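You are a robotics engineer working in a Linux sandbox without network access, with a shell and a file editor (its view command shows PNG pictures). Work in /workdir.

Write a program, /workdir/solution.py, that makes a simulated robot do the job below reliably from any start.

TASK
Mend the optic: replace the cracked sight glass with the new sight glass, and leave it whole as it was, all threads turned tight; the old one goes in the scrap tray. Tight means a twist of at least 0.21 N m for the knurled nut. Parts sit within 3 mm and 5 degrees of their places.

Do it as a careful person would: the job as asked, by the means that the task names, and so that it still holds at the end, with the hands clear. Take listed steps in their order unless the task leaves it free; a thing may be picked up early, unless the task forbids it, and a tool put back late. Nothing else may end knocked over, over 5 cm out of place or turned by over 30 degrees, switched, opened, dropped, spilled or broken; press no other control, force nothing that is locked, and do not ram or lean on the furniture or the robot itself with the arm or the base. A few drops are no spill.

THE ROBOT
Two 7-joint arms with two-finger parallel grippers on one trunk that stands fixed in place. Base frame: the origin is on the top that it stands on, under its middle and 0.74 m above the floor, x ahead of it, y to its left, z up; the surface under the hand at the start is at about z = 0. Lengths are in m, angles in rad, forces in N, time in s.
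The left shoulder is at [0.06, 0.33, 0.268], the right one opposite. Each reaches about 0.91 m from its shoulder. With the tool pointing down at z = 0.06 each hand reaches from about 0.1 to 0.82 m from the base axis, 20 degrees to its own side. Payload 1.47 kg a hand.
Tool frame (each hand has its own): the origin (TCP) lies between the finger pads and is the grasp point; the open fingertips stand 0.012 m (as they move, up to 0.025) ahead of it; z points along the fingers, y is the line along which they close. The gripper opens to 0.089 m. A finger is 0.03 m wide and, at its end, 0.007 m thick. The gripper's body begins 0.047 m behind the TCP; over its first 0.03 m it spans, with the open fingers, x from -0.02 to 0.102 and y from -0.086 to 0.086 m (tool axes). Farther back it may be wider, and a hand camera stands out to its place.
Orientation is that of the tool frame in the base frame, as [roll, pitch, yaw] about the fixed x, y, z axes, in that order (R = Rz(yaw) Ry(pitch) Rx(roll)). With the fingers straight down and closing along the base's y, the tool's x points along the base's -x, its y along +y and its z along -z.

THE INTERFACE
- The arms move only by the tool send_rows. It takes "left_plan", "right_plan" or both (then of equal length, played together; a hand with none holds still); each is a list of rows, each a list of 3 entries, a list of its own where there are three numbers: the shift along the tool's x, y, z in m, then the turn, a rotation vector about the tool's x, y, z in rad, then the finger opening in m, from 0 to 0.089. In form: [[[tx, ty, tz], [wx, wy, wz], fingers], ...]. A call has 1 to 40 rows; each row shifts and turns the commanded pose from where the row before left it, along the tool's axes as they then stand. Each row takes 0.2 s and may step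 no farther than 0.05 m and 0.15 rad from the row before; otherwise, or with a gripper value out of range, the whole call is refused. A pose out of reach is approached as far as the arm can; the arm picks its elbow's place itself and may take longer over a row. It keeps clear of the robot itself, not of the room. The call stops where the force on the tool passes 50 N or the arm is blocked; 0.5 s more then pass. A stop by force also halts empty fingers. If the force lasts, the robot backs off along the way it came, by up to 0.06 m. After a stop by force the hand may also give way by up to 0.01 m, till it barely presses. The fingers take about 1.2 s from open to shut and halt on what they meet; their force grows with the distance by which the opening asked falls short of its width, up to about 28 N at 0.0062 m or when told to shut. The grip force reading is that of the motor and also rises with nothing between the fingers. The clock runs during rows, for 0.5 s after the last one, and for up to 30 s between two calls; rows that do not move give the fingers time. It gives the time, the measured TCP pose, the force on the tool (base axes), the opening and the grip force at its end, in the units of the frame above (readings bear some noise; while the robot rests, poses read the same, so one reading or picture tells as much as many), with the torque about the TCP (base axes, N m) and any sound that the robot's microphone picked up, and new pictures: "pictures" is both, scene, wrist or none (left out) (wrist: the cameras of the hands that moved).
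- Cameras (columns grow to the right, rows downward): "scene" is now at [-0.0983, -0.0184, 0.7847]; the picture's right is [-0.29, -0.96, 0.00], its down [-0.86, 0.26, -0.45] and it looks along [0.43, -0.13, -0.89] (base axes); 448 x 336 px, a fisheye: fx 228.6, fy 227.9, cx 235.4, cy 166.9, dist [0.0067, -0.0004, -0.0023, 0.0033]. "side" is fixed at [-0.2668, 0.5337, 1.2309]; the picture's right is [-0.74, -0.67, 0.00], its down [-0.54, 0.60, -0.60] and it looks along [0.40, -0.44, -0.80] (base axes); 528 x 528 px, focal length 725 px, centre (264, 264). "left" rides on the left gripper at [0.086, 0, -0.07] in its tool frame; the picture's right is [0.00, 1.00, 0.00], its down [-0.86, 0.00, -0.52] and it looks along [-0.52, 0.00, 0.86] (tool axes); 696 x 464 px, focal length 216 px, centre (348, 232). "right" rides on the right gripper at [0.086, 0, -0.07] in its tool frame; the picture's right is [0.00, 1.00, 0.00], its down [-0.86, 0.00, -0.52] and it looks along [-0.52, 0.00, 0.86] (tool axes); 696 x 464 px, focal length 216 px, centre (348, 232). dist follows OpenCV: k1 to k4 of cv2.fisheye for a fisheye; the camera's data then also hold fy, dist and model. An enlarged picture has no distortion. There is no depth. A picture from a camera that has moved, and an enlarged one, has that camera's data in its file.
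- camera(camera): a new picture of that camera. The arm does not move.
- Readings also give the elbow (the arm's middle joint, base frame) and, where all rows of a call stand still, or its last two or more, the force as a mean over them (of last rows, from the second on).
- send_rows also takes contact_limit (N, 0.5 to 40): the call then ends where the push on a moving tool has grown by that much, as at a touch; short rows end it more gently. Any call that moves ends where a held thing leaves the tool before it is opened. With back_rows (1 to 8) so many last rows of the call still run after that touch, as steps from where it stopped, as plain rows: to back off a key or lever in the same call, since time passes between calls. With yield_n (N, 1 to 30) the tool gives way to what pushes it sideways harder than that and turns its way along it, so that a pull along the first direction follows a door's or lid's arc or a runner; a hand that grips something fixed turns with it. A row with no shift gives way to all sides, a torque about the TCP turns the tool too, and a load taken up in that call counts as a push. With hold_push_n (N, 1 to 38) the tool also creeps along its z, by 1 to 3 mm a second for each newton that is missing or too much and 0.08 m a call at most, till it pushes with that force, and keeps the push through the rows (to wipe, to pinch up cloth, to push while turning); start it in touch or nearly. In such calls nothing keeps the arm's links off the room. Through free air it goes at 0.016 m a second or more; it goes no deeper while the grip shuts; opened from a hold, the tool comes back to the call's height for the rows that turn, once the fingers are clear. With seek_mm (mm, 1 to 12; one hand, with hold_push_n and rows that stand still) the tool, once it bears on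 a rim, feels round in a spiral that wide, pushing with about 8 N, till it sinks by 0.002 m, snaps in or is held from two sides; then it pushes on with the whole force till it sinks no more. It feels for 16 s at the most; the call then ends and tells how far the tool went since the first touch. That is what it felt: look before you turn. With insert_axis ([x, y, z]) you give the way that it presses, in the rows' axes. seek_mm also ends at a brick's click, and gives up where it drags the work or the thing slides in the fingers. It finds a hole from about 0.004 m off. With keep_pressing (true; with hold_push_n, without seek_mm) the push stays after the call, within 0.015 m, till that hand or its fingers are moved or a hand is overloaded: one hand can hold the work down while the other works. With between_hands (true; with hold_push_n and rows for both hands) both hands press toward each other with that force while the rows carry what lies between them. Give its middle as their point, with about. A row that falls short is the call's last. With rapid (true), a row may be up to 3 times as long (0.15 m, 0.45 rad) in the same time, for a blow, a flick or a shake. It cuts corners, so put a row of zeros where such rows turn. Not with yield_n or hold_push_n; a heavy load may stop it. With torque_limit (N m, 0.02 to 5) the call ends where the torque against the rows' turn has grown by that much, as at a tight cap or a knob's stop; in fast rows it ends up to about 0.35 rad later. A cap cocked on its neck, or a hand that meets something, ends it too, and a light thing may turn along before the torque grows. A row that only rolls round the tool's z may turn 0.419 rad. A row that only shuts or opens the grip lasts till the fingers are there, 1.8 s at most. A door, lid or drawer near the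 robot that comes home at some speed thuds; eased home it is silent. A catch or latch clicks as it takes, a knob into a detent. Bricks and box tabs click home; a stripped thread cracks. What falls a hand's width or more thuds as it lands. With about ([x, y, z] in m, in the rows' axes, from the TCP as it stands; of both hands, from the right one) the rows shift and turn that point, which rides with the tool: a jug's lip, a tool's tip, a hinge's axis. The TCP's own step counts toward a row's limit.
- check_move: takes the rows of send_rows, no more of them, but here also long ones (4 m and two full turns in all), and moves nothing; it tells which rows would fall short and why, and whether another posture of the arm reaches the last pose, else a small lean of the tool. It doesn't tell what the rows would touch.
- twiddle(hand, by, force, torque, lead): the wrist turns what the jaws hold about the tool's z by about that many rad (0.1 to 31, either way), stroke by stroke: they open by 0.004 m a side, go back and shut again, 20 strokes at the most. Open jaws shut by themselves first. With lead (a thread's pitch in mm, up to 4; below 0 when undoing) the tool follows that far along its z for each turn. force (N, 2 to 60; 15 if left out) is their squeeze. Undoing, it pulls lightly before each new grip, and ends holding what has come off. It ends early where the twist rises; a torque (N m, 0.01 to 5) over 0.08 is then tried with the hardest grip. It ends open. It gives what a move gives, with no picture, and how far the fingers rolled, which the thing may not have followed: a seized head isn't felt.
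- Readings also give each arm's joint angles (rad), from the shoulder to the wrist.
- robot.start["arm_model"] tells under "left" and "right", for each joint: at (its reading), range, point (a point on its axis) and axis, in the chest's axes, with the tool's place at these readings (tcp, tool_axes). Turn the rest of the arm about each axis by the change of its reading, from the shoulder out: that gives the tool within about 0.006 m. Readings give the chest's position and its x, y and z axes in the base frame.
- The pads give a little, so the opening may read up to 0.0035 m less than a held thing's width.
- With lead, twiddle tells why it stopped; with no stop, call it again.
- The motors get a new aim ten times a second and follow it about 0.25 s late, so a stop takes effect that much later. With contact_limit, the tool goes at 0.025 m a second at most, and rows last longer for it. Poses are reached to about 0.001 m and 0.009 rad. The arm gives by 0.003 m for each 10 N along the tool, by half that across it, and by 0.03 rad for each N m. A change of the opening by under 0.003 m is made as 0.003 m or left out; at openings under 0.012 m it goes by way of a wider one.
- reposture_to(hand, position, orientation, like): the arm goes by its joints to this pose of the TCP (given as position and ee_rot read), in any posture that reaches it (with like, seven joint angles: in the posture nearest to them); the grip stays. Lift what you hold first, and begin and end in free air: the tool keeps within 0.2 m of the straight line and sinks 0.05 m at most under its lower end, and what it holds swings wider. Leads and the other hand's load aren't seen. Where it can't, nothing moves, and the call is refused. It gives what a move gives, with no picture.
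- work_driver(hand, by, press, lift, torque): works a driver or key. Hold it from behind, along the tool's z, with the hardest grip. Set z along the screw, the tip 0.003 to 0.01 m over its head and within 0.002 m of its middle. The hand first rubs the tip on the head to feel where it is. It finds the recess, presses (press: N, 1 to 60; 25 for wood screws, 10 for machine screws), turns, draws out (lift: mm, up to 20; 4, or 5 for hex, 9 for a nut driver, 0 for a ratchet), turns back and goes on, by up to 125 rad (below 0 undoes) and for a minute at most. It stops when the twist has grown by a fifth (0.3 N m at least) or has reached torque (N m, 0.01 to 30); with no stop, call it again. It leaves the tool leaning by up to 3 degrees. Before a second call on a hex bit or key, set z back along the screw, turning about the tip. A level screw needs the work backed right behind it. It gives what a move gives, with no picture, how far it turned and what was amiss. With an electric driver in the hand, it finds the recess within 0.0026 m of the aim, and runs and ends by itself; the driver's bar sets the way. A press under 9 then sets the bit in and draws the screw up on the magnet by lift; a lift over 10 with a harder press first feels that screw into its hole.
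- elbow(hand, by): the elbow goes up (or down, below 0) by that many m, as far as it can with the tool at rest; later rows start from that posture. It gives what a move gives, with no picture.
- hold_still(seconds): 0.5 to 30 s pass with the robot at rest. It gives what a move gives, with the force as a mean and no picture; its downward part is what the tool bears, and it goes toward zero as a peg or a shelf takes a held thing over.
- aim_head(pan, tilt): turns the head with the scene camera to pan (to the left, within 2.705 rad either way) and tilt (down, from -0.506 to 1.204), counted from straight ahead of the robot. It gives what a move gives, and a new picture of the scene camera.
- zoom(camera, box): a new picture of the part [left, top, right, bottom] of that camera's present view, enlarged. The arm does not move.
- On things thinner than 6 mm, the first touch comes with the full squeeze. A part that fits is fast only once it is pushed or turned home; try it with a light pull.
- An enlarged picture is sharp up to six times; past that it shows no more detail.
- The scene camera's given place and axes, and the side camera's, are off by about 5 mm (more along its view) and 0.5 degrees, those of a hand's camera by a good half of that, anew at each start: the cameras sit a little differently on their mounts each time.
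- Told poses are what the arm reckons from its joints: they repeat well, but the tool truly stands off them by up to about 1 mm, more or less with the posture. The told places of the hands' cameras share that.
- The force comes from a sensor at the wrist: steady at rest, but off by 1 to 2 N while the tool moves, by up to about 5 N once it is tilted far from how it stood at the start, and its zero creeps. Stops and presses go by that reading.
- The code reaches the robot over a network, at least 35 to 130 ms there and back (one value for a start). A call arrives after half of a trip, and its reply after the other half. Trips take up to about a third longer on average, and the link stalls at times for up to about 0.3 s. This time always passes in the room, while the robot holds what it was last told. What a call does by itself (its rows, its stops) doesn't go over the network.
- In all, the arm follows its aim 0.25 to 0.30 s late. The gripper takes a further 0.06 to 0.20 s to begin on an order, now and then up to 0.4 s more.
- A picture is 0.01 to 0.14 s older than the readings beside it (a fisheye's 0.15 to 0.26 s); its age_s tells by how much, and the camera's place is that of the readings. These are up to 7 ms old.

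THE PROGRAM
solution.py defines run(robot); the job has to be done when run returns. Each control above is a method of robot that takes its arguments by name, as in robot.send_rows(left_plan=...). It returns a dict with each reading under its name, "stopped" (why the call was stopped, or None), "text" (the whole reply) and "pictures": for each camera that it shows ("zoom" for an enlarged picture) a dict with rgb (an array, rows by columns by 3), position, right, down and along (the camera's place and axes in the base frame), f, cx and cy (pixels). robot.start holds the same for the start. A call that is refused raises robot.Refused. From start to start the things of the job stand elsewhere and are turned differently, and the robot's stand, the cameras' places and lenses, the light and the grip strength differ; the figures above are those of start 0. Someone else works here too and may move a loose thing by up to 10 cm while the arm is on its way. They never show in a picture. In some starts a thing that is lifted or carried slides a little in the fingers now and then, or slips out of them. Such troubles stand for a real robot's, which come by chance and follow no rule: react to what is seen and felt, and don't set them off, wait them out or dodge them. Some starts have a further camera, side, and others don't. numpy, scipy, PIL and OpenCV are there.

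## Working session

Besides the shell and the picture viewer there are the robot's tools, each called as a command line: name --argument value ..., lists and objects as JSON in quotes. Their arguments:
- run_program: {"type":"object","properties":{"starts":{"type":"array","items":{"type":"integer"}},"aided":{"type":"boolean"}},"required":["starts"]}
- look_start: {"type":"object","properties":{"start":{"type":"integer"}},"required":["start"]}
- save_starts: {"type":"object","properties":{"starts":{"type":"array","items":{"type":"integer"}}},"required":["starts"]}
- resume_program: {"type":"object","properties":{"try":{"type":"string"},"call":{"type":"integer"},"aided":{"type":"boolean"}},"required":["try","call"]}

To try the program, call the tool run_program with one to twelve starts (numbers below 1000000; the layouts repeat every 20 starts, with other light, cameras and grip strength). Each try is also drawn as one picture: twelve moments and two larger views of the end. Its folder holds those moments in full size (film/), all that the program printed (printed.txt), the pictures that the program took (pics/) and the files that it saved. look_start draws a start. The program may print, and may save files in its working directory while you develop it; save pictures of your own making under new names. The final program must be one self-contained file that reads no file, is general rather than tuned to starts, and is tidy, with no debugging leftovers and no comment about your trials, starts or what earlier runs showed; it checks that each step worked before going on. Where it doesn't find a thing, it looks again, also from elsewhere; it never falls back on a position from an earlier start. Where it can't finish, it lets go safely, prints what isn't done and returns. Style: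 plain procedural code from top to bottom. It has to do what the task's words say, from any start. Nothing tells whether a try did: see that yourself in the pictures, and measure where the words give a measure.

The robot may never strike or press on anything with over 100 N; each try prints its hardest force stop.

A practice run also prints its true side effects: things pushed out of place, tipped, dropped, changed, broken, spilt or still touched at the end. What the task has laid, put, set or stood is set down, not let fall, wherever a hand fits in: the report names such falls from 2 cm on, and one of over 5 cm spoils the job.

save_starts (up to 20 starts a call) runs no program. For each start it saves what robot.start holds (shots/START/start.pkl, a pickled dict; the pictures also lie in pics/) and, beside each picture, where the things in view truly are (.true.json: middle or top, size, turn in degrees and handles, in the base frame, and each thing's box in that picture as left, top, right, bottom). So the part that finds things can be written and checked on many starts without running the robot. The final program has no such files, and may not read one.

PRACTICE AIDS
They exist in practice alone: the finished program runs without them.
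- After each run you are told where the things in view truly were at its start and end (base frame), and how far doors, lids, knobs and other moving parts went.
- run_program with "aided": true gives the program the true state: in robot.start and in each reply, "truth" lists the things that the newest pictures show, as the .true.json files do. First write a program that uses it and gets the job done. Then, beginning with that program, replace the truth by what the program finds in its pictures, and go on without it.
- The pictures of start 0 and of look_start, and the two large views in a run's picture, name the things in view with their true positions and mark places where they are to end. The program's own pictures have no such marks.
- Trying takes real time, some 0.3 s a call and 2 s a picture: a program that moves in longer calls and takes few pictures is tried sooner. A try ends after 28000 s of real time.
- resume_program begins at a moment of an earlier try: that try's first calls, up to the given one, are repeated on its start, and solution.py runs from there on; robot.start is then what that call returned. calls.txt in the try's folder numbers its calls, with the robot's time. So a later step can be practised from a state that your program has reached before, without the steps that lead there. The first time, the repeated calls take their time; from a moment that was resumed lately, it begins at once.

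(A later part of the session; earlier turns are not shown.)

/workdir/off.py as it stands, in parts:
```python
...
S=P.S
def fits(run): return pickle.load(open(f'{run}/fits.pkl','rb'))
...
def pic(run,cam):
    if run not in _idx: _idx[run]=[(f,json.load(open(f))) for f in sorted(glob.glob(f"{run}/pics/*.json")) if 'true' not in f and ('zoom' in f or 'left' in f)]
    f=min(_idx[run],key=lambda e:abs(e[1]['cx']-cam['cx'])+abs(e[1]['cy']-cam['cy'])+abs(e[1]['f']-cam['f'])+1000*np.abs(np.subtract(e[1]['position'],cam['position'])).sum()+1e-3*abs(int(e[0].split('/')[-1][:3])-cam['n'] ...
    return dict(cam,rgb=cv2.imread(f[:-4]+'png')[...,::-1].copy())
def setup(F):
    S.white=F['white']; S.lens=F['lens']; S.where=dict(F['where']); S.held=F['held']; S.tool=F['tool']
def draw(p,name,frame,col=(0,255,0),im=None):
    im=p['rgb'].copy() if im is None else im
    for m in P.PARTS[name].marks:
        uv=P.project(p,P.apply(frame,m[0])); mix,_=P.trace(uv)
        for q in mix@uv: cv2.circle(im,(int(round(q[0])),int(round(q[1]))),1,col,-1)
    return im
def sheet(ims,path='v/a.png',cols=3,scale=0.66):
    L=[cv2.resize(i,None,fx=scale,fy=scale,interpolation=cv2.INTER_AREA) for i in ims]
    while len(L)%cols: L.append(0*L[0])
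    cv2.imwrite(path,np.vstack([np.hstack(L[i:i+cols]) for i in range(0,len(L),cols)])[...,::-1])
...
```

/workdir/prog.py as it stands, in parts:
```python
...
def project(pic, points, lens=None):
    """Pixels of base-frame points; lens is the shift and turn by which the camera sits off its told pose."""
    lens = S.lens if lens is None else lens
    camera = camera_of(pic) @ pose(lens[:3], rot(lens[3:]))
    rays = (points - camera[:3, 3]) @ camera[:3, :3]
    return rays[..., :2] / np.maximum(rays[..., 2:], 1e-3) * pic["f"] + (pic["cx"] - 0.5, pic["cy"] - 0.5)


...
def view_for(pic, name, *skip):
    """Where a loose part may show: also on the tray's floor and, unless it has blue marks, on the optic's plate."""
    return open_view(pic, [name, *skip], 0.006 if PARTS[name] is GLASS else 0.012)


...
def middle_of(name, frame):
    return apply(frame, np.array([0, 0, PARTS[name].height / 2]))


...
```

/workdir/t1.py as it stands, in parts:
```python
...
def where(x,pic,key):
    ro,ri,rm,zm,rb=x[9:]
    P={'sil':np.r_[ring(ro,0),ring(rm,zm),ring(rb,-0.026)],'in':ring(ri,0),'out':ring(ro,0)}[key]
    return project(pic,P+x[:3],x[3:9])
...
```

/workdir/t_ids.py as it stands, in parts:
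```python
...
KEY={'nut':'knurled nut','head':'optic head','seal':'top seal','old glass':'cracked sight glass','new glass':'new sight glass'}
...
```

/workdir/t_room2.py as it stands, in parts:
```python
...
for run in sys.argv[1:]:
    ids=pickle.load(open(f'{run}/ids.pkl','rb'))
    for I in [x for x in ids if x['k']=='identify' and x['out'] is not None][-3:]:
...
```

run_program --starts '[81,82,87,88,91,94,95,96]' --aided true

```text
start 81: the program ran to its end; ended at 920 s after 488 calls; force stops 0; side effects: optic glass old was dropped, not set down; picture: runs/030_start81/film.png
truly, at the start (base frame, m): new sight glass middle [0.357, 0.032, 0.019], turned -107.0 degrees; top seal middle [0.255, 0.12, 0.116], turned -90.0 degrees; optic head middle [0.255, 0.12, 0.132], turned -90.0 degrees; knurled nut middle [0.255, 0.12, 0.16], turned -90.0 degrees; cork middle [0.255, 0.12, 0.168], turned -90.0 degrees; cracked sight glass middle [0.255, 0.12, 0.095], turned -90.0 degrees; optic scrap top [0.284, -0.099, 0.004], turned -94.0 degrees; leaflet middle [0.517, 0.065, 0.133], turned -87.0 degrees; scrap tray middle [0.284, -0.099, 0.015], turned -94.0 degrees
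truly, at the end (base frame, m): new sight glass middle [0.357, 0.032, 0.019], turned -107.0 degrees; top seal middle [0.181, -0.021, 0.007], turned -90.0 degrees; optic head middle [0.13, 0.059, 0.009], turned -113.0 degrees; knurled nut middle [0.329, 0.25, 0.019], turned -164.0 degrees; cork middle [0.329, 0.25, 0.027], turned -164.0 degrees; cracked sight glass middle [0.284, 0.036, 0.023], turned -97.0 degrees; optic scrap top [0.284, -0.101, 0.004], turned -93.0 degrees; leaflet middle [0.517, 0.065, 0.133], turned -87.0 degrees; scrap tray middle [0.284, -0.101, 0.015], turned -93.0 degrees; clamp bar middle [0.335, 0.56, 0.004], turned -97.0 degrees
test drop old glass 0.204
Setback: the old glass slipped out of the fingers.
Setback: the old glass is not where it was.
Setback: the old glass is not where it was.
Setback: the old glass is not where it was.
Setback: the old glass is not where it was.
Setback: the old glass is not where it was.
Setback: the old glass is not where it was.
Setback: the old glass is not where it was.
Setback: the old glass is not where it was.
Setback: the old glass is not where it was.
Setback: the old glass is not where it was.
Setback: the old glass is not where it was.
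Setback: the old glass is not where it was.
Setback: the old glass is not where it was.
Stopped, as the old glass could not be moved. Still to do: scrap the old glass, fit the new glass, fit the seal, fit the head, screw on the nut
calls 488 t 919.9

start 82: the program ran to its end; ended at 1504 s after 927 calls; force stops 0; side effects: none; picture: runs/030_start82/film.png
truly, at the start (base frame, m): new sight glass middle [0.257, 0.063, 0.019], turned -4.0 degrees; top seal middle [0.255, 0.22, 0.116], turned -90.0 degrees; optic head middle [0.255, 0.22, 0.132], turned -90.0 degrees; knurled nut middle [0.255, 0.22, 0.16], turned -90.0 degrees; cork middle [0.255, 0.22, 0.168], turned -90.0 degrees; cracked sight glass middle [0.255, 0.22, 0.095], turned -90.0 degrees; optic scrap top [0.156, -0.059, 0.004], turned -53.0 degrees; leaflet middle [0.447, 0.213, 0.133], turned -84.0 degrees; clamp bar middle [0.335, 0.66, 0.004], turned -97.0 degrees
truly, at the end (base frame, m): new sight glass middle [0.255, 0.22, 0.095], turned -2.0 degrees; top seal middle [0.255, 0.22, 0.116], turned -23.0 degrees; optic head middle [0.255, 0.22, 0.132], turned -90.0 degrees; knurled nut middle [0.255, 0.22, 0.16], turned -4.0 degrees; cork middle [0.255, 0.22, 0.168], turned -4.0 degrees; cracked sight glass middle [0.156, -0.06, 0.023], turned -29.0 degrees; optic scrap top [0.155, -0.06, 0.004], turned -53.0 degrees; leaflet middle [0.448, 0.213, 0.133], turned -84.0 degrees; scrap tray middle [0.155, -0.06, 0.015], turned -53.0 degrees
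test drop seal 0.133
Setback: the seal slipped out of the fingers.
test drop old glass 0.203
Setback: the old glass slipped out of the fingers.
test drop nut 0.194
Setback: the nut slipped out of the fingers.
The new glass is in, the nut is tight and the old glass is in the tray.
calls 927 t 1503.9

start 87: the program ran to its end; ended at 1797 s after 1069 calls; force stops 0; side effects: none; picture: runs/030_start87/film.png
truly, at the start (base frame, m): new sight glass middle [0.289, 0.053, 0.019], turned -28.0 degrees; top seal middle [0.205, 0.22, 0.116], turned -90.0 degrees; optic head middle [0.205, 0.22, 0.132], turned -90.0 degrees; knurled nut middle [0.205, 0.22, 0.16], turned -90.0 degrees; cork middle [0.205, 0.22, 0.168], turned -90.0 degrees; cracked sight glass middle [0.205, 0.22, 0.095], turned -90.0 degrees; optic scrap top [0.149, 0.038, 0.004], turned 75.0 degrees; leaflet middle [0.447, 0.189, 0.133], turned -87.0 degrees; clamp bar middle [0.285, 0.66, 0.004], turned -97.0 degrees
truly, at the end (base frame, m): new sight glass middle [0.205, 0.22, 0.095], turned -30.0 degrees; top seal middle [0.205, 0.22, 0.116], turned 165.0 degrees; optic head middle [0.039, 0.241, 0.009], turned -76.0 degrees; knurled nut middle [0.25, -0.02, 0.019], turned -110.0 degrees; cork middle [0.25, -0.02, 0.027], turned -110.0 degrees; cracked sight glass middle [0.151, 0.035, 0.023], turned -135.0 degrees; optic scrap top [0.148, 0.038, 0.004], turned 75.0 degrees; scrap tray middle [0.148, 0.038, 0.015], turned 75.0 degrees; leaflet middle [0.447, 0.189, 0.133], turned -87.0 degrees
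test drop seal 0.191
Setback: the seal slipped out of the fingers.
Setback: the seal is not where it was.
Setback: the seal is not where it was.
Setback: the seal is not where it was.
Setback: the seal is not where it was.
Setback: the seal is not where it was.
test drop head 0.193
Setback: the head slipped out of the fingers.
Setback: the hand has no room there.
Setback: the head is not where it was.
Setback: the head is not where it was.
Setback: the hand has no room there.
Setback: the head is not where it was.
Setback: the head is not where it was.
Setback: the hand has no room there.
Setback: the hand has no room there.
Setback: the hand has no room there.
Setback: the hand has no room there.
Setback: the hand has no room there.
Setback: the head is not where it was.
Setback: the head is not where it was.
Stopped, as the head could not be moved. Still to do: fit the head, screw on the nut
calls 1069 t 1796.9

start 88: the program ran to its end; ended at 921 s after 641 calls; force stops 0; side effects: none; picture: runs/030_start88/film.png
truly, at the start (base frame, m): new sight glass middle [0.348, 0.171, 0.019], turned -169.0 degrees; top seal middle [0.255, 0.17, 0.116], turned -90.0 degrees; optic head middle [0.255, 0.17, 0.132], turned -90.0 degrees; knurled nut middle [0.255, 0.17, 0.16], turned -90.0 degrees; cork middle [0.255, 0.17, 0.168], turned -90.0 degrees; cracked sight glass middle [0.255, 0.17, 0.095], turned -90.0 degrees; optic scrap top [0.202, 0.0, 0.004], turned -80.0 degrees; scrap tray middle [0.202, 0.0, 0.015], turned -80.0 degrees; leaflet middle [0.513, 0.276, 0.133], turned -98.0 degrees
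truly, at the end (base frame, m): new sight glass middle [0.256, 0.17, 0.095], turned -147.0 degrees; top seal middle [0.255, 0.17, 0.116], turned -105.0 degrees; optic head middle [0.255, 0.17, 0.132], turned -90.0 degrees; knurled nut middle [0.255, 0.17, 0.16], turned -85.0 degrees; cork middle [0.255, 0.17, 0.168], turned -85.0 degrees; cracked sight glass middle [0.199, -0.002, 0.023], turned -91.0 degrees; optic scrap top [0.198, -0.001, 0.004], turned -78.0 degrees; leaflet middle [0.513, 0.276, 0.133], turned -98.0 degrees; scrap tray middle [0.198, -0.001, 0.015], turned -78.0 degrees
test drop seal 0.192
Setback: the seal slipped out of the fingers.
test drop seal 0.071
Setback: the seal slipped out of the fingers.
test drop nut 0.194
Setback: the nut slipped out of the fingers.
The new glass is in, the nut is tight and the old glass is in the tray.
calls 641 t 921.3

start 91: the program ran to its end; ended at 1613 s after 1040 calls; force stops 0; side effects: none; picture: runs/030_start91/film.png
truly, at the start (base frame, m): new sight glass middle [0.289, 0.081, 0.019], turned 73.0 degrees; top seal middle [0.205, 0.17, 0.116], turned -90.0 degrees; optic head middle [0.205, 0.17, 0.132], turned -90.0 degrees; knurled nut middle [0.205, 0.17, 0.16], turned -90.0 degrees; cork middle [0.205, 0.17, 0.168], turned -90.0 degrees; cracked sight glass middle [0.205, 0.17, 0.095], turned -90.0 degrees; optic scrap top [0.189, -0.063, 0.004], turned -154.0 degrees; clamp bar middle [0.285, 0.61, 0.004], turned -97.0 degrees; leaflet middle [0.473, 0.176, 0.133], turned -103.0 degrees
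truly, at the end (base frame, m): new sight glass middle [0.205, 0.17, 0.095], turned -45.0 degrees; top seal middle [0.205, 0.17, 0.116], turned -17.0 degrees; optic head middle [0.205, 0.17, 0.132], turned -90.0 degrees; knurled nut middle [0.205, 0.17, 0.16], turned 96.0 degrees; cork middle [0.205, 0.17, 0.168], turned 96.0 degrees; cracked sight glass middle [0.193, -0.065, 0.023], turned 49.0 degrees; optic scrap top [0.189, -0.065, 0.004], turned -155.0 degrees; leaflet middle [0.473, 0.176, 0.133], turned -103.0 degrees; scrap tray middle [0.189, -0.065, 0.015], turned -155.0 degrees
test drop head 0.19
Setback: the head slipped out of the fingers.
Setback: the seal slipped out of the fingers.
test drop old glass 0.204
Setback: the old glass slipped out of the fingers.
Setback: the old glass is not where it was.
test drop new glass 0.203
Setback: the new glass slipped out of the fingers.
Setback: the head is not where it was.
Setback: the head is not where it was.
Setback: the head is not where it was.
Setback: the head is not where it was.
Setback: the head is not where it was.
Setback: the head is not where it was.
Setback: the head is not where it was.
Setback: the head is not where it was.
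Setback: the head slipped out of the fingers.
The new glass is in, the nut is tight and the old glass is in the tray.
calls 1040 t 1613.4

start 94: the program ran to its end; ended at 1045 s after 673 calls; force stops 0; side effects: none; picture: runs/030_start94/film.png
truly, at the start (base frame, m): new sight glass middle [0.393, 0.049, 0.019], turned -165.0 degrees; top seal middle [0.255, 0.27, 0.116], turned -90.0 degrees; optic head middle [0.255, 0.27, 0.132], turned -90.0 degrees; knurled nut middle [0.255, 0.27, 0.16], turned -90.0 degrees; cork middle [0.255, 0.27, 0.168], turned -90.0 degrees; cracked sight glass middle [0.255, 0.27, 0.095], turned -90.0 degrees; optic scrap top [0.167, -0.101, 0.004], turned -109.0 degrees; leaflet middle [0.481, 0.361, 0.133], turned -77.0 degrees
truly, at the end (base frame, m): new sight glass middle [0.255, 0.27, 0.095], turned -143.0 degrees; top seal middle [0.255, 0.27, 0.116], turned -112.0 degrees; optic head middle [0.255, 0.27, 0.132], turned -90.0 degrees; knurled nut middle [0.255, 0.27, 0.16], turned 159.0 degrees; cork middle [0.255, 0.27, 0.168], turned 159.0 degrees; cracked sight glass middle [0.168, -0.095, 0.023], turned -89.0 degrees; optic scrap top [0.167, -0.101, 0.004], turned -109.0 degrees; leaflet middle [0.481, 0.361, 0.133], turned -77.0 degrees
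test drop head 0.194
Setback: the head slipped out of the fingers.
test drop old glass 0.114
Setback: the old glass slipped out of the fingers.
Setback: the old glass is not where it was.
Setback: the old glass is not where it was.
Setback: the old glass is not where it was.
Setback: the old glass is not where it was.
test drop nut 0.038
Setback: the nut slipped out of the fingers.
The new glass is in, the nut is tight and the old glass is in the tray.
calls 673 t 1044.7

start 95: the program ran to its end; ended at 695 s after 492 calls; force stops 0; side effects: none; picture: runs/030_start95/film.png
truly, at the start (base frame, m): new sight glass middle [0.182, -0.034, 0.019], turned 148.0 degrees; top seal middle [0.305, 0.07, 0.116], turned -90.0 degrees; optic head middle [0.305, 0.07, 0.132], turned -90.0 degrees; knurled nut middle [0.305, 0.07, 0.16], turned -90.0 degrees; cork middle [0.305, 0.07, 0.168], turned -90.0 degrees; cracked sight glass middle [0.305, 0.07, 0.095], turned -90.0 degrees; optic scrap top [0.325, -0.176, 0.004], turned 84.0 degrees; leaflet middle [0.524, 0.199, 0.133], turned -94.0 degrees
truly, at the end (base frame, m): new sight glass middle [0.305, 0.07, 0.095], turned 146.0 degrees; top seal middle [0.305, 0.07, 0.116], turned -90.0 degrees; optic head middle [0.305, 0.07, 0.132], turned -90.0 degrees; knurled nut middle [0.305, 0.07, 0.16], turned -166.0 degrees; cork middle [0.305, 0.07, 0.168], turned -166.0 degrees; cracked sight glass middle [0.328, -0.177, 0.023], turned -91.0 degrees; optic scrap top [0.325, -0.176, 0.004], turned 84.0 degrees; leaflet middle [0.524, 0.199, 0.133], turned -94.0 degrees; scrap tray middle [0.325, -0.176, 0.015], turned 84.0 degrees
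test drop head 0.194
Setback: the head slipped out of the fingers.
test drop head 0.03
The new glass is in, the nut is tight and the old glass is in the tray.
calls 492 t 694.9

start 96: the program ran to its end; ended at 1154 s after 736 calls; force stops 0; side effects: none; picture: runs/030_start96/film.png
truly, at the start (base frame, m): new sight glass middle [0.429, 0.161, 0.019], turned 28.0 degrees; top seal middle [0.305, 0.17, 0.116], turned -90.0 degrees; optic head middle [0.305, 0.17, 0.132], turned -90.0 degrees; knurled nut middle [0.305, 0.17, 0.16], turned -90.0 degrees; cork middle [0.305, 0.17, 0.168], turned -90.0 degrees; cracked sight glass middle [0.305, 0.17, 0.095], turned -90.0 degrees; optic scrap top [0.144, 0.051, 0.004], turned -105.0 degrees; leaflet middle [0.595, 0.152, 0.133], turned -97.0 degrees; clamp bar middle [0.385, 0.61, 0.004], turned -97.0 degrees
truly, at the end (base frame, m): new sight glass middle [0.305, 0.17, 0.095], turned 5.0 degrees; top seal middle [0.305, 0.171, 0.116], turned -25.0 degrees; optic head middle [0.242, 0.412, 0.009], turned -121.0 degrees; knurled nut middle [0.311, 0.04, 0.019], turned 60.0 degrees; cork middle [0.311, 0.04, 0.027], turned 60.0 degrees; cracked sight glass middle [0.146, 0.048, 0.023], turned -135.0 degrees; optic scrap top [0.144, 0.051, 0.004], turned -105.0 degrees; leaflet middle [0.595, 0.152, 0.133], turned -97.0 degrees; scrap tray middle [0.144, 0.051, 0.015], turned -105.0 degrees
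test drop seal 0.193
Setback: the seal slipped out of the fingers.
test drop head 0.193
Setback: the head slipped out of the fingers.
Setback: the hand has no room there.
Setback: the hand has no room there.
Setback: the hand has no room there.
Setback: the hand has no room there.
Setback: the hand has no room there.
Setback: the head is not where it was.
Setback: the head is not where it was.
Setback: the head is not where it was.
Setback: the head is not where it was.
Setback: the head is not where it was.
Setback: the hand has no room there.
Setback: the head is not where it was.
Setback: the hand has no room there.
Stopped, as the head could not be moved. Still to do: fit the head, screw on the nut
calls 736 t 1154.4
```

```bash
cd /workdir && cat > t_fail.py <<'E'
# for each run: the failed look_again fits (first few distinct), with the fit before
from off import *
import sys,t_id
ims=[]
for run in sys.argv[2:]:
    run='runs/'+run; F=fits(run); seen=[]
    for i,x in enumerate(F):
        last=i+1==len(F) or F[i+1]['n']!=x['n']
        if last and x['out'][1]<0 and not x['held'] and len(x['n'])==1 and np.allclose(x['where'].get(x['name'],0*np.eye(4))[:2,3],x['start'][:2,3],atol=0.008):
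            key=x['start'][:3,3]
            if sum(np.linalg.norm(key-k)<0.02 for k in seen)>=int(sys.argv[1]): continue
            seen.append(key); setup(x); p=pic(run,x['cams'][0]); im=t_id.draw(p,x['name'],x['out'][0]); tr=x['truth']
            e=(P.middle_of(x['name'],x['start'])-tr['centre'])*1000
            cv2.putText(im,f"{run[5:]} #{x['n'][0]} {x['name']} m={x['out'][1]*1000:.0f}",(5,30),0,1,(255,255,0),2)
            cv2.putText(im,f"e={np.round(e).astype(int)} tilt {np.degrees(np.arccos(x['start'][2,2].clip(-1,1))):.0f}/{tr['tilt']}",(5,65),0,1,(255,255,0),2); ims.append(im)
sheet(ims,'v/a.png',4,0.5)
E
python t_fail.py 2 030_start81 030_start87 030_start91 030_start94 030_start96
```

```text
(no output)
```

View /workdir/v/a.png

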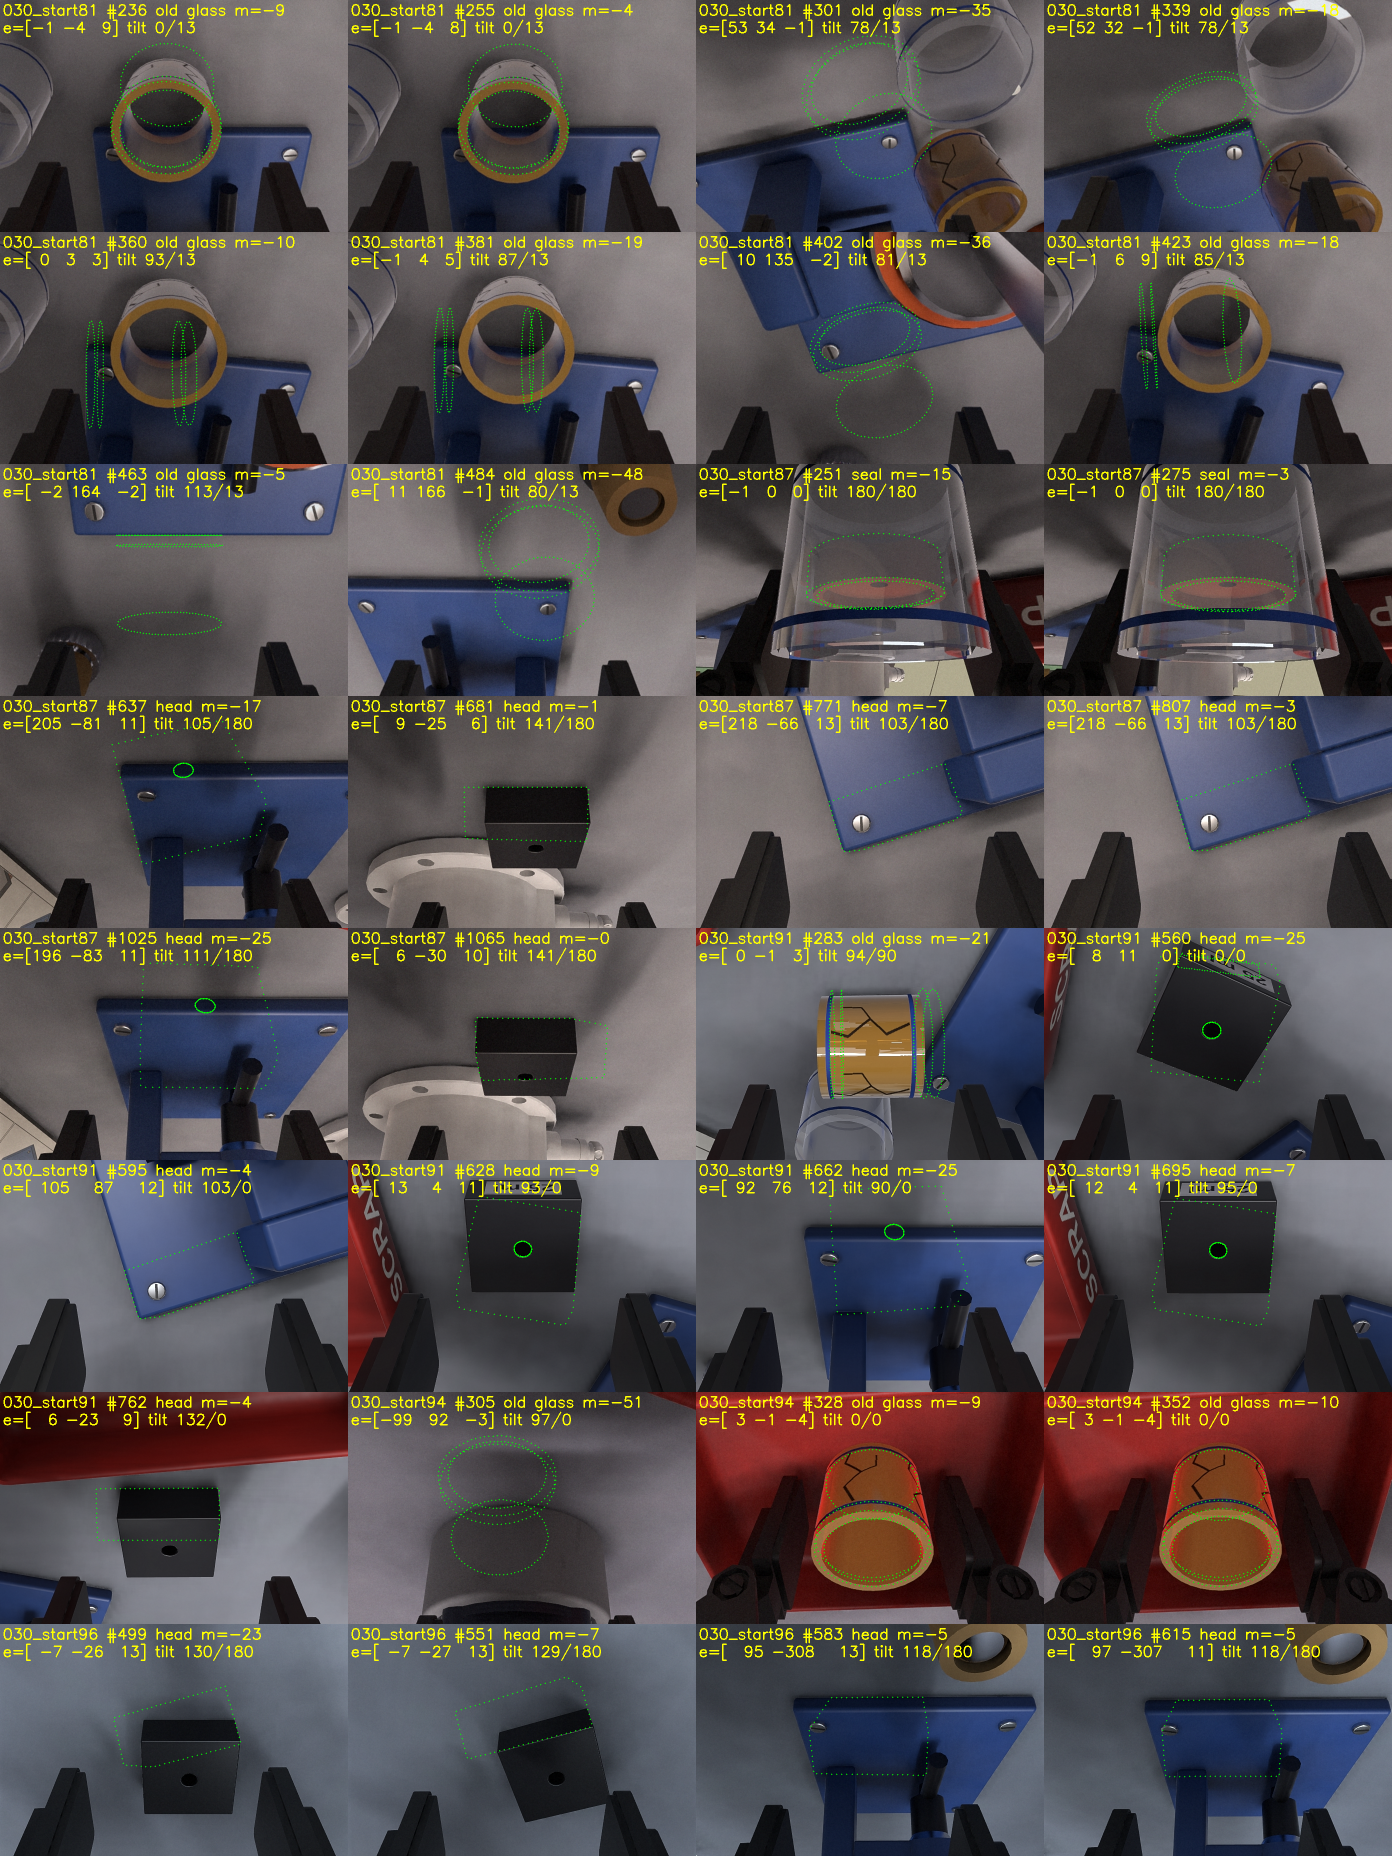

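```bash
cd /workdir && grep -n -E "TEST DROP|MISHAP|peaks|= identify|TRUTH moved" runs/030_start91/log.txt | sed -E 's/ +/ /g; s/\[ /[/g; s/ \]/]/g' | cut -c1-200 | tail -62 | head -50; sed -n '/#55[0-9] /,/#561 /p' runs/030_start91/log.txt | cut -c1-200 | head -20
```

```text
404: peaks [((0.248, 0.076), 0.99), ((0.251, 0.121), 0.43), ((0.226, 0.064), 0.37)] max 0.9879963299429613
406: = identify at [248. 76. 0.] at=[253.7 57.5 24.7] yaw=126.5 tilt=94 az=112 merit=87 err=[-0.4 -0.9 3.4] (tilt 90 yaw 23.0)
408: = identify at [251. 121. 0.] at=[229.4 124. 17.8] yaw=0.4 tilt=79 az=0 merit=-23 err=[1. 48. 1.3] (tilt 90 yaw 23.0)
410: = identify at [226. 64. 0.] at=[250.5 56.1 23.] yaw=114.7 tilt=94 az=112 merit=72 err=[-3.6 -2.4 1.6] (tilt 90 yaw 23.0)
420:!!! MISHAP in reach_for the old glass is not where it was
433: peaks [((0.244, 0.074), 0.82), ((0.078, -0.007), 0.4), ((0.041, 0.019), 0.34)] max 0.8231364638233549
435: = identify at [244. 74. 0.] at=[251.2 59.2 14.] yaw=116.9 tilt=87 az=117 merit=56 err=[-4.2 0.2 -5.] (tilt 90 yaw 23.0)
437: = identify at [78. -7. 0.] at=[55.1 -6.8 31.5] yaw=-0.8 tilt=97 az=-1 merit=9 err=[-173. -83.1 9.3] (tilt 90 yaw 23.0)
439: = identify at [41. 19. 0.] at=[19. 13.4 22.1] yaw=-1.8 tilt=92 az=-2 merit=-8 err=[-209. -63.3 1.3] (tilt 90 yaw 23.0)
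473: TRUTH moved cracked sight glass [0.36, -0.161, 0.02] -> [0.38, -0.161, 0.021] yaw 0.0 0.0 tilt 90
484: peaks [((0.376, -0.161), 0.83), ((0.077, -0.007), 0.37), ((0.4, -0.168), 0.37)] max 0.8290193200681215
486: = identify at [376. -161. 0.] at=[381.3 -140.5 21.7] yaw=269.2 tilt=90 az=-89 merit=69 err=[0.4 1.5 0.6] (tilt 90 yaw 0.0)
488: = identify at [77. -7. 0.] at=[54. -5.5 30.1] yaw=0.9 tilt=98 az=1 merit=18 err=[-308.2 155.7 6.5] (tilt 90 yaw 0.0)
490: = identify at [400. -168. 0.] at=[382.6 -179. 19.7] yaw=93.5 tilt=90 az=90 merit=66 err=[1.4 1. -1.4] (tilt 90 yaw 0.0)
531: TRUTH moved cracked sight glass [0.339, -0.26, 0.027] -> [0.323, -0.253, 0.019] yaw 57.0 53.0 tilt 180
542: peaks [((0.325, -0.254), 1.73), ((0.328, -0.279), 0.67), ((0.325, -0.228), 0.44)] max 1.7275426621209808
544: = identify at [325. -254. 0.] at=[324.6 -252.7 0.] yaw=2.3 lean=[0. 0.] merit=77 err=[1.6 0.3 0.] (tilt 180 yaw 53.0)
546: = identify at [328. -279. 0.] at=[328. -290.6 17.1] yaw=93.0 tilt=85 az=94 merit=-7 err=[3.8 -18.7 -0.3] (tilt 180 yaw 53.0)
548: = identify at [325. -228. 0.] at=[322.6 -230.5 1.6] yaw=10.8 lean=[0. 0.] merit=-16 err=[-0.4 22.5 1.6] (tilt 180 yaw 53.0)
634: peaks [((0.351, -0.122), 1.77), ((0.252, 0.115), 0.33), ((0.291, 0.123), 0.32)] max 1.768504243432323
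636: = identify at [351. -122. 0.] at=[350.7 -120.2 0.] yaw=-0.0 lean=[0. 0.] merit=50 err=[0.7 0.8 -0.] (tilt 180 yaw 53.0 stale)
638: = identify at [252. 115. 0.] at=[272.5 121.4 14.3] yaw=179.5 tilt=87 az=179 merit=12 err=[-96.5 242.6 -3.8] (tilt 180 yaw 53.0 stale)
640: = identify at [291. 123. 0.] at=[310.3 123.1 19.9] yaw=180.2 tilt=88 az=-180 merit=-26 err=[-58.6 244. 1.7] (tilt 180 yaw 53.0 stale)
712:!!! TEST DROP new glass [227.7 147.1 202.8]
714:!!! MISHAP in lower_onto_optic the new glass slipped out of the fingers
727: peaks [((0.303, 0.045), 0.69), ((0.252, 0.122), 0.34), ((0.201, -0.061), 0.29)] max 0.6929547424865075
729: = identify at [303. 45. 0.] at=[302.9 44.4 0.] yaw=-5.9 lean=[0. 0.] merit=72 err=[-0.1 0.4 0.] (tilt 0 yaw -42.0)
731: = identify at [252. 122. 0.] at=[246. 142.6 20.8] yaw=269.7 tilt=91 az=-90 merit=-24 err=[-57.1 79.6 1.6] (tilt 0 yaw -42.0)
733: = identify at [201. -61. 0.] at=[204.9 -61.8 6.6] yaw=-10.7 tilt=43 az=-63 merit=-28 err=[-92.1 -117.3 1.5] (tilt 0 yaw -42.0)
818:!!! MISHAP in reach_for the head is not where it was
831: peaks [((0.065, -0.009), 0.23), ((0.246, 0.125), 0.22), ((0.528, -0.181), 0.18)] max 0.23214556404631512
833: = identify at [65. -9. 0.] at=[76. -4. 20.8] yaw=2.8 tilt=89 az=-179 merit=-10 err=[-85. -42.1 11.9] (tilt 0 yaw -71.0)
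835: = identify at [246. 125. 0.] at=[265.5 124.8 23.5] yaw=-5.4 tilt=103 az=-180 merit=1 err=[104.8 86.7 12.4] (tilt 0 yaw -71.0)
837: = identify at [528. -181. 0.] at=[532.4 -171.7 25.6] yaw=-4.9 tilt=128 az=-179 merit=-7 err=[373.3 -209.7 11.1] (tilt 0 yaw -71.0)
868:!!! MISHAP in reach_for the head is not where it was
881: peaks [((0.175, 0.044), 0.17)] max 0.16544062441193835
883: = identify at [175. 44. 0.] at=[173.3 44.5 20.5] yaw=17.8 tilt=93 az=-161 merit=3 err=[12.8 3.6 11.] (tilt 0 yaw -71.0)
914:!!! MISHAP in reach_for the head is not where it was
927: peaks [((0.065, -0.002), 0.26), ((0.249, 0.124), 0.16)] max 0.25640952057871186
929: = identify at [65. -2. 0.] at=[78.2 -2.9 20.5] yaw=-3.6 tilt=88 az=176 merit=-21 err=[-82.8 -40.3 11.8] (tilt 0 yaw -71.0)
931: = identify at [249. 124. 0.] at=[244. 123.4 20.8] yaw=94.3 tilt=90 az=-90 merit=3 err=[92.1 76.4 11.8] (tilt 0 yaw -71.0)
962:!!! MISHAP in reach_for the head is not where it was
975: peaks [((0.175, 0.044), 0.17)] max 0.16553634581454146
977: = identify at [175. 44. 0.] at=[172.7 44.6 20.8] yaw=17.5 tilt=95 az=-161 merit=2 err=[12.2 3.6 11.1] (tilt 0 yaw -71.0)
1008:!!! MISHAP in reach_for the head is not where it was
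1021: peaks [((0.175, 0.044), 0.17)] max 0.17123636136756723
1023: = identify at [175. 44. 0.] at=[172.8 44.4 20.6] yaw=17.0 tilt=94 az=-161 merit=5 err=[12.3 3.6 11.] (tilt 0 yaw -71.0)
1054:!!! MISHAP in reach_for the head is not where it was
1067: peaks [((0.243, 0.119), 0.26), ((0.163, 0.025), 0.18), ((0.22, 0.109), 0.18)] max 0.2597563944786865
1069: = identify at [243. 119. 0.] at=[245.4 125.1 22.3] yaw=187.6 tilt=93 az=2 merit=-4 err=[102.4 87.4 12.8] (tilt 0 yaw -71.0)
    fit#550 seal at=[ 205.2  171.1  151.5] yaw=67.5 lean=[-0.1  0. ] d=[-0.  0.  0.] merit=74 err=[-0.8  1.1  0.5] (tilt 1 yaw -17.0) 
  #551 t=822 send23 {'contact_limit': 5} p=[ 206.1  170.2  170. ] yaw=0.00 lean=[ 0.5 -0. ] F=[-1.2, 0.4, -0.8] Tz=-0.01 w=47.2 g=6.1 e=44 STOP stopped in row 6 (left hand): the force on the tool chan
  #552 t=828 send2 {'hold_push_n': 5, 'seek_mm': 3} p=[ 205.8  170.7  134.1] yaw=0.00 lean=[ 0.7 -0.2] F=[-0.4, -0.4, -0.4] Tz=-0.01 w=47.6 g=6.9 e=42 STOP stopped in row 2 (left hand): it sank and be
>>> let_go
  #553 t=829 send1  p=[ 205.7  170.7  134.1] yaw=0.00 lean=[ 0.7 -0.2] F=[-0.3, 0.0, -1.1] Tz=-0.01 w=63.6 g=0.1 e=42  
>>> check_seat seal
    fit#554 seal at=[ 205.8  171.1  108.7] yaw=67.5 lean=[ 0.  0.] d=[ 0.7  0.1 -0.5] merit=66 err=[ 0.8  1.1 -0.3] (tilt 0 yaw -17.0) 
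  #555 t=831 send4  p=[ 205.7  170.5  211.7] yaw=0.00 lean=[ 0.7 -0.2] F=[-0.5, 0.1, -1.6] Tz=-0.02 w=63.6 g=0.1 e=47  
> transfer head put_back
>> pick head
>>> reach_for head
>>>> best_grasp head
    = best_grasp [ 1085.4     0.      0.      0. ]
  #557 t=832 send1  p=[ 205.5  170.6  212.8] yaw=0.00 lean=[ 0.7 -0.2] F=[-0.6, 0.0, -1.7] Tz=-0.02 w=55.6 g=0.0 e=47  
  #558 t=835 send7  p=[ 160.2   48.1  211.9] yaw=0.79 lean=[ 0. -0.] F=[-0.4, 0.2, -1.4] Tz=-0.02 w=55.6 g=0.1 e=-46  
  #559 t=836 send5  p=[ 160.5   50.1   76.9] yaw=0.79 lean=[-0.1  0.1] F=[-0.5, 0.3, -1.2] Tz=-0.01 w=55.6 g=0.0 e=-26  
    fit#560 head at=[ 152.5   38.4    0. ] yaw=37.7 lean=[ 0.  0.] d=[ -7.9 -10.6   0. ] merit=-25 err=[ 0.5  0.4  0. ] (tilt 0 yaw -71.0) 
!!! MISHAP in reach_for the head is not where it was
>> withdraw
  #561 t=838 send1  p=[ 160.6   50.2   76.9] yaw=0.79 lean=[ 0. -0.] F=[-0.5, 0.4, -1.2] Tz=-0.01 w=55.6 g=0.1 e=-27  
```

```bash
cd /workdir && cat > t_miss.py <<'E'
from off import *
import sys,t_id
from t_ids import KEY
ims=[]
for run in sys.argv[1:]:
    run='runs/'+run; seen=[]
    for x in pickle.load(open(f'{run}/ids.pkl','rb')):
        if x['k']=='identify' and x['out'][1]>0 and 'glass' in x['name']:
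            name=x['name']; tr=np.array(x['truth'][KEY[name]]['centre']); c=P.middle_of(name,x['out'][0])
            if np.linalg.norm(c-tr)<0.02 or any(np.linalg.norm(c-k)<0.02 for k in seen): continue
            seen.append(c); setup(x); p=pic(run,x['cams'][-1]); m=P.view_for(p,name,'tray')
            im=t_id.draw(p,name,x['out'][0]); im[m==0]//=2
            cv2.putText(im,f"{run[5:]} m={x['out'][1]*1000:.0f}",(5,30),0,1,(255,255,0),2); ims.append(im)
sheet(ims[:12],'v/a.png',3,0.66)
E
python t_miss.py 030_start81 030_start91 030_start94 030_start82
```

```text
(no output)
```

View /workdir/v/a.png

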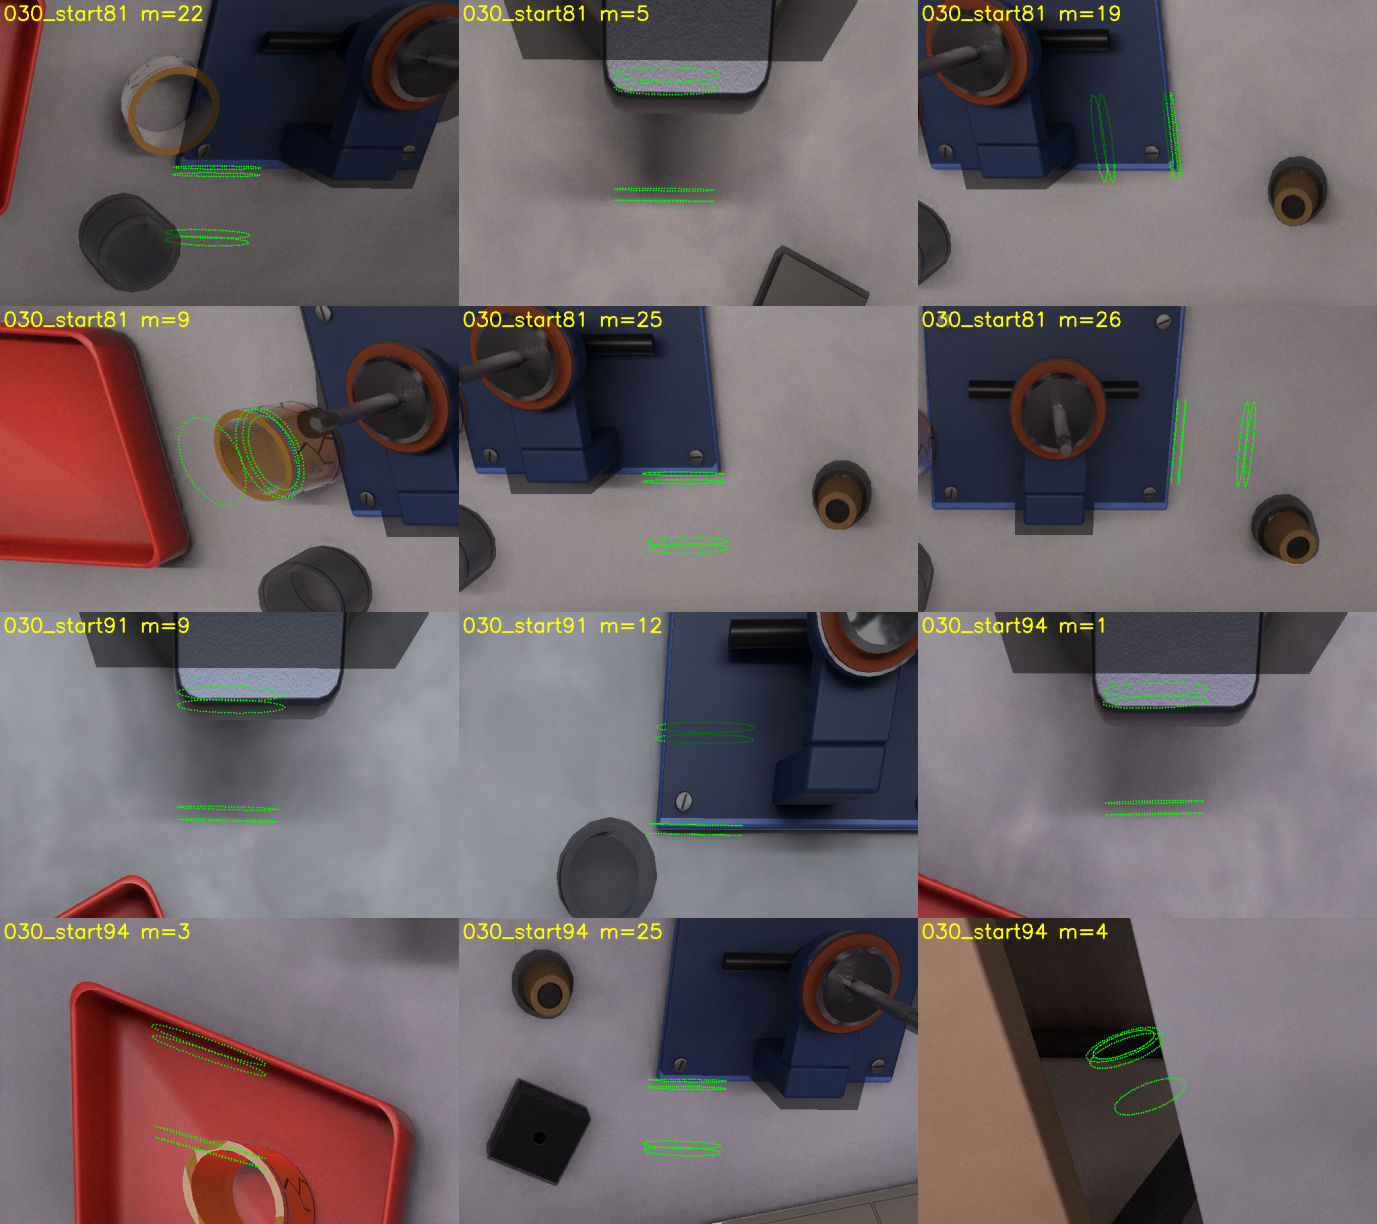

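```bash
cd /workdir && cat > t_map.py <<'E'
from off import *
import sys
run='runs/030_start96'; ids=pickle.load(open(f'{run}/ids.pkl','rb'))
x=[x for x in ids if x['k']=='peaks'][-1]; setup(x)
out=[]
o=S.where['optic'][:3,3]
for x in [x for x in ids if x['k']=='peaks'][::3][:6]:
    setup(x); best=None
    for c in x['cams']:
        uv=P.project(c,o)
        m=min(uv[0],696-uv[0],uv[1],464-uv[1])
        if best is None or m>best[0]: best=(m,c)
    p=pic(run,best[1]); g=np.stack(np.meshgrid(np.arange(-0.08,0.08,0.0004),np.arange(-0.08,0.08,0.0004),indexing='ij'),-1)
    im=cv2.remap(p['rgb'],P.project(p,np.dstack([g+o[:2],np.full(g.shape[:2],0.01)])).astype(np.float32),None,cv2.INTER_LINEAR)
    for v in (-0.06,0.06,-0.07,0.07):
        k=int((v+0.08)/0.0004); im[k,::4]=(255,255,0); im[::4,k]=(255,255,0)
    out.append(im)
sheet(out,'v/a.png',3,1.0)
L=[cv2.resize(cv2.imread(f'shots/{s}/pics/000_left.png'),None,fx=0.57,fy=0.57) for s in (0,2,14)]
a=cv2.imread('v/a.png'); b=np.hstack(L); b=cv2.resize(b,(a.shape[1],b.shape[0])); cv2.imwrite('v/a.png',np.vstack([a,b]))
E
python t_map.py
```

```text
(no output)
```

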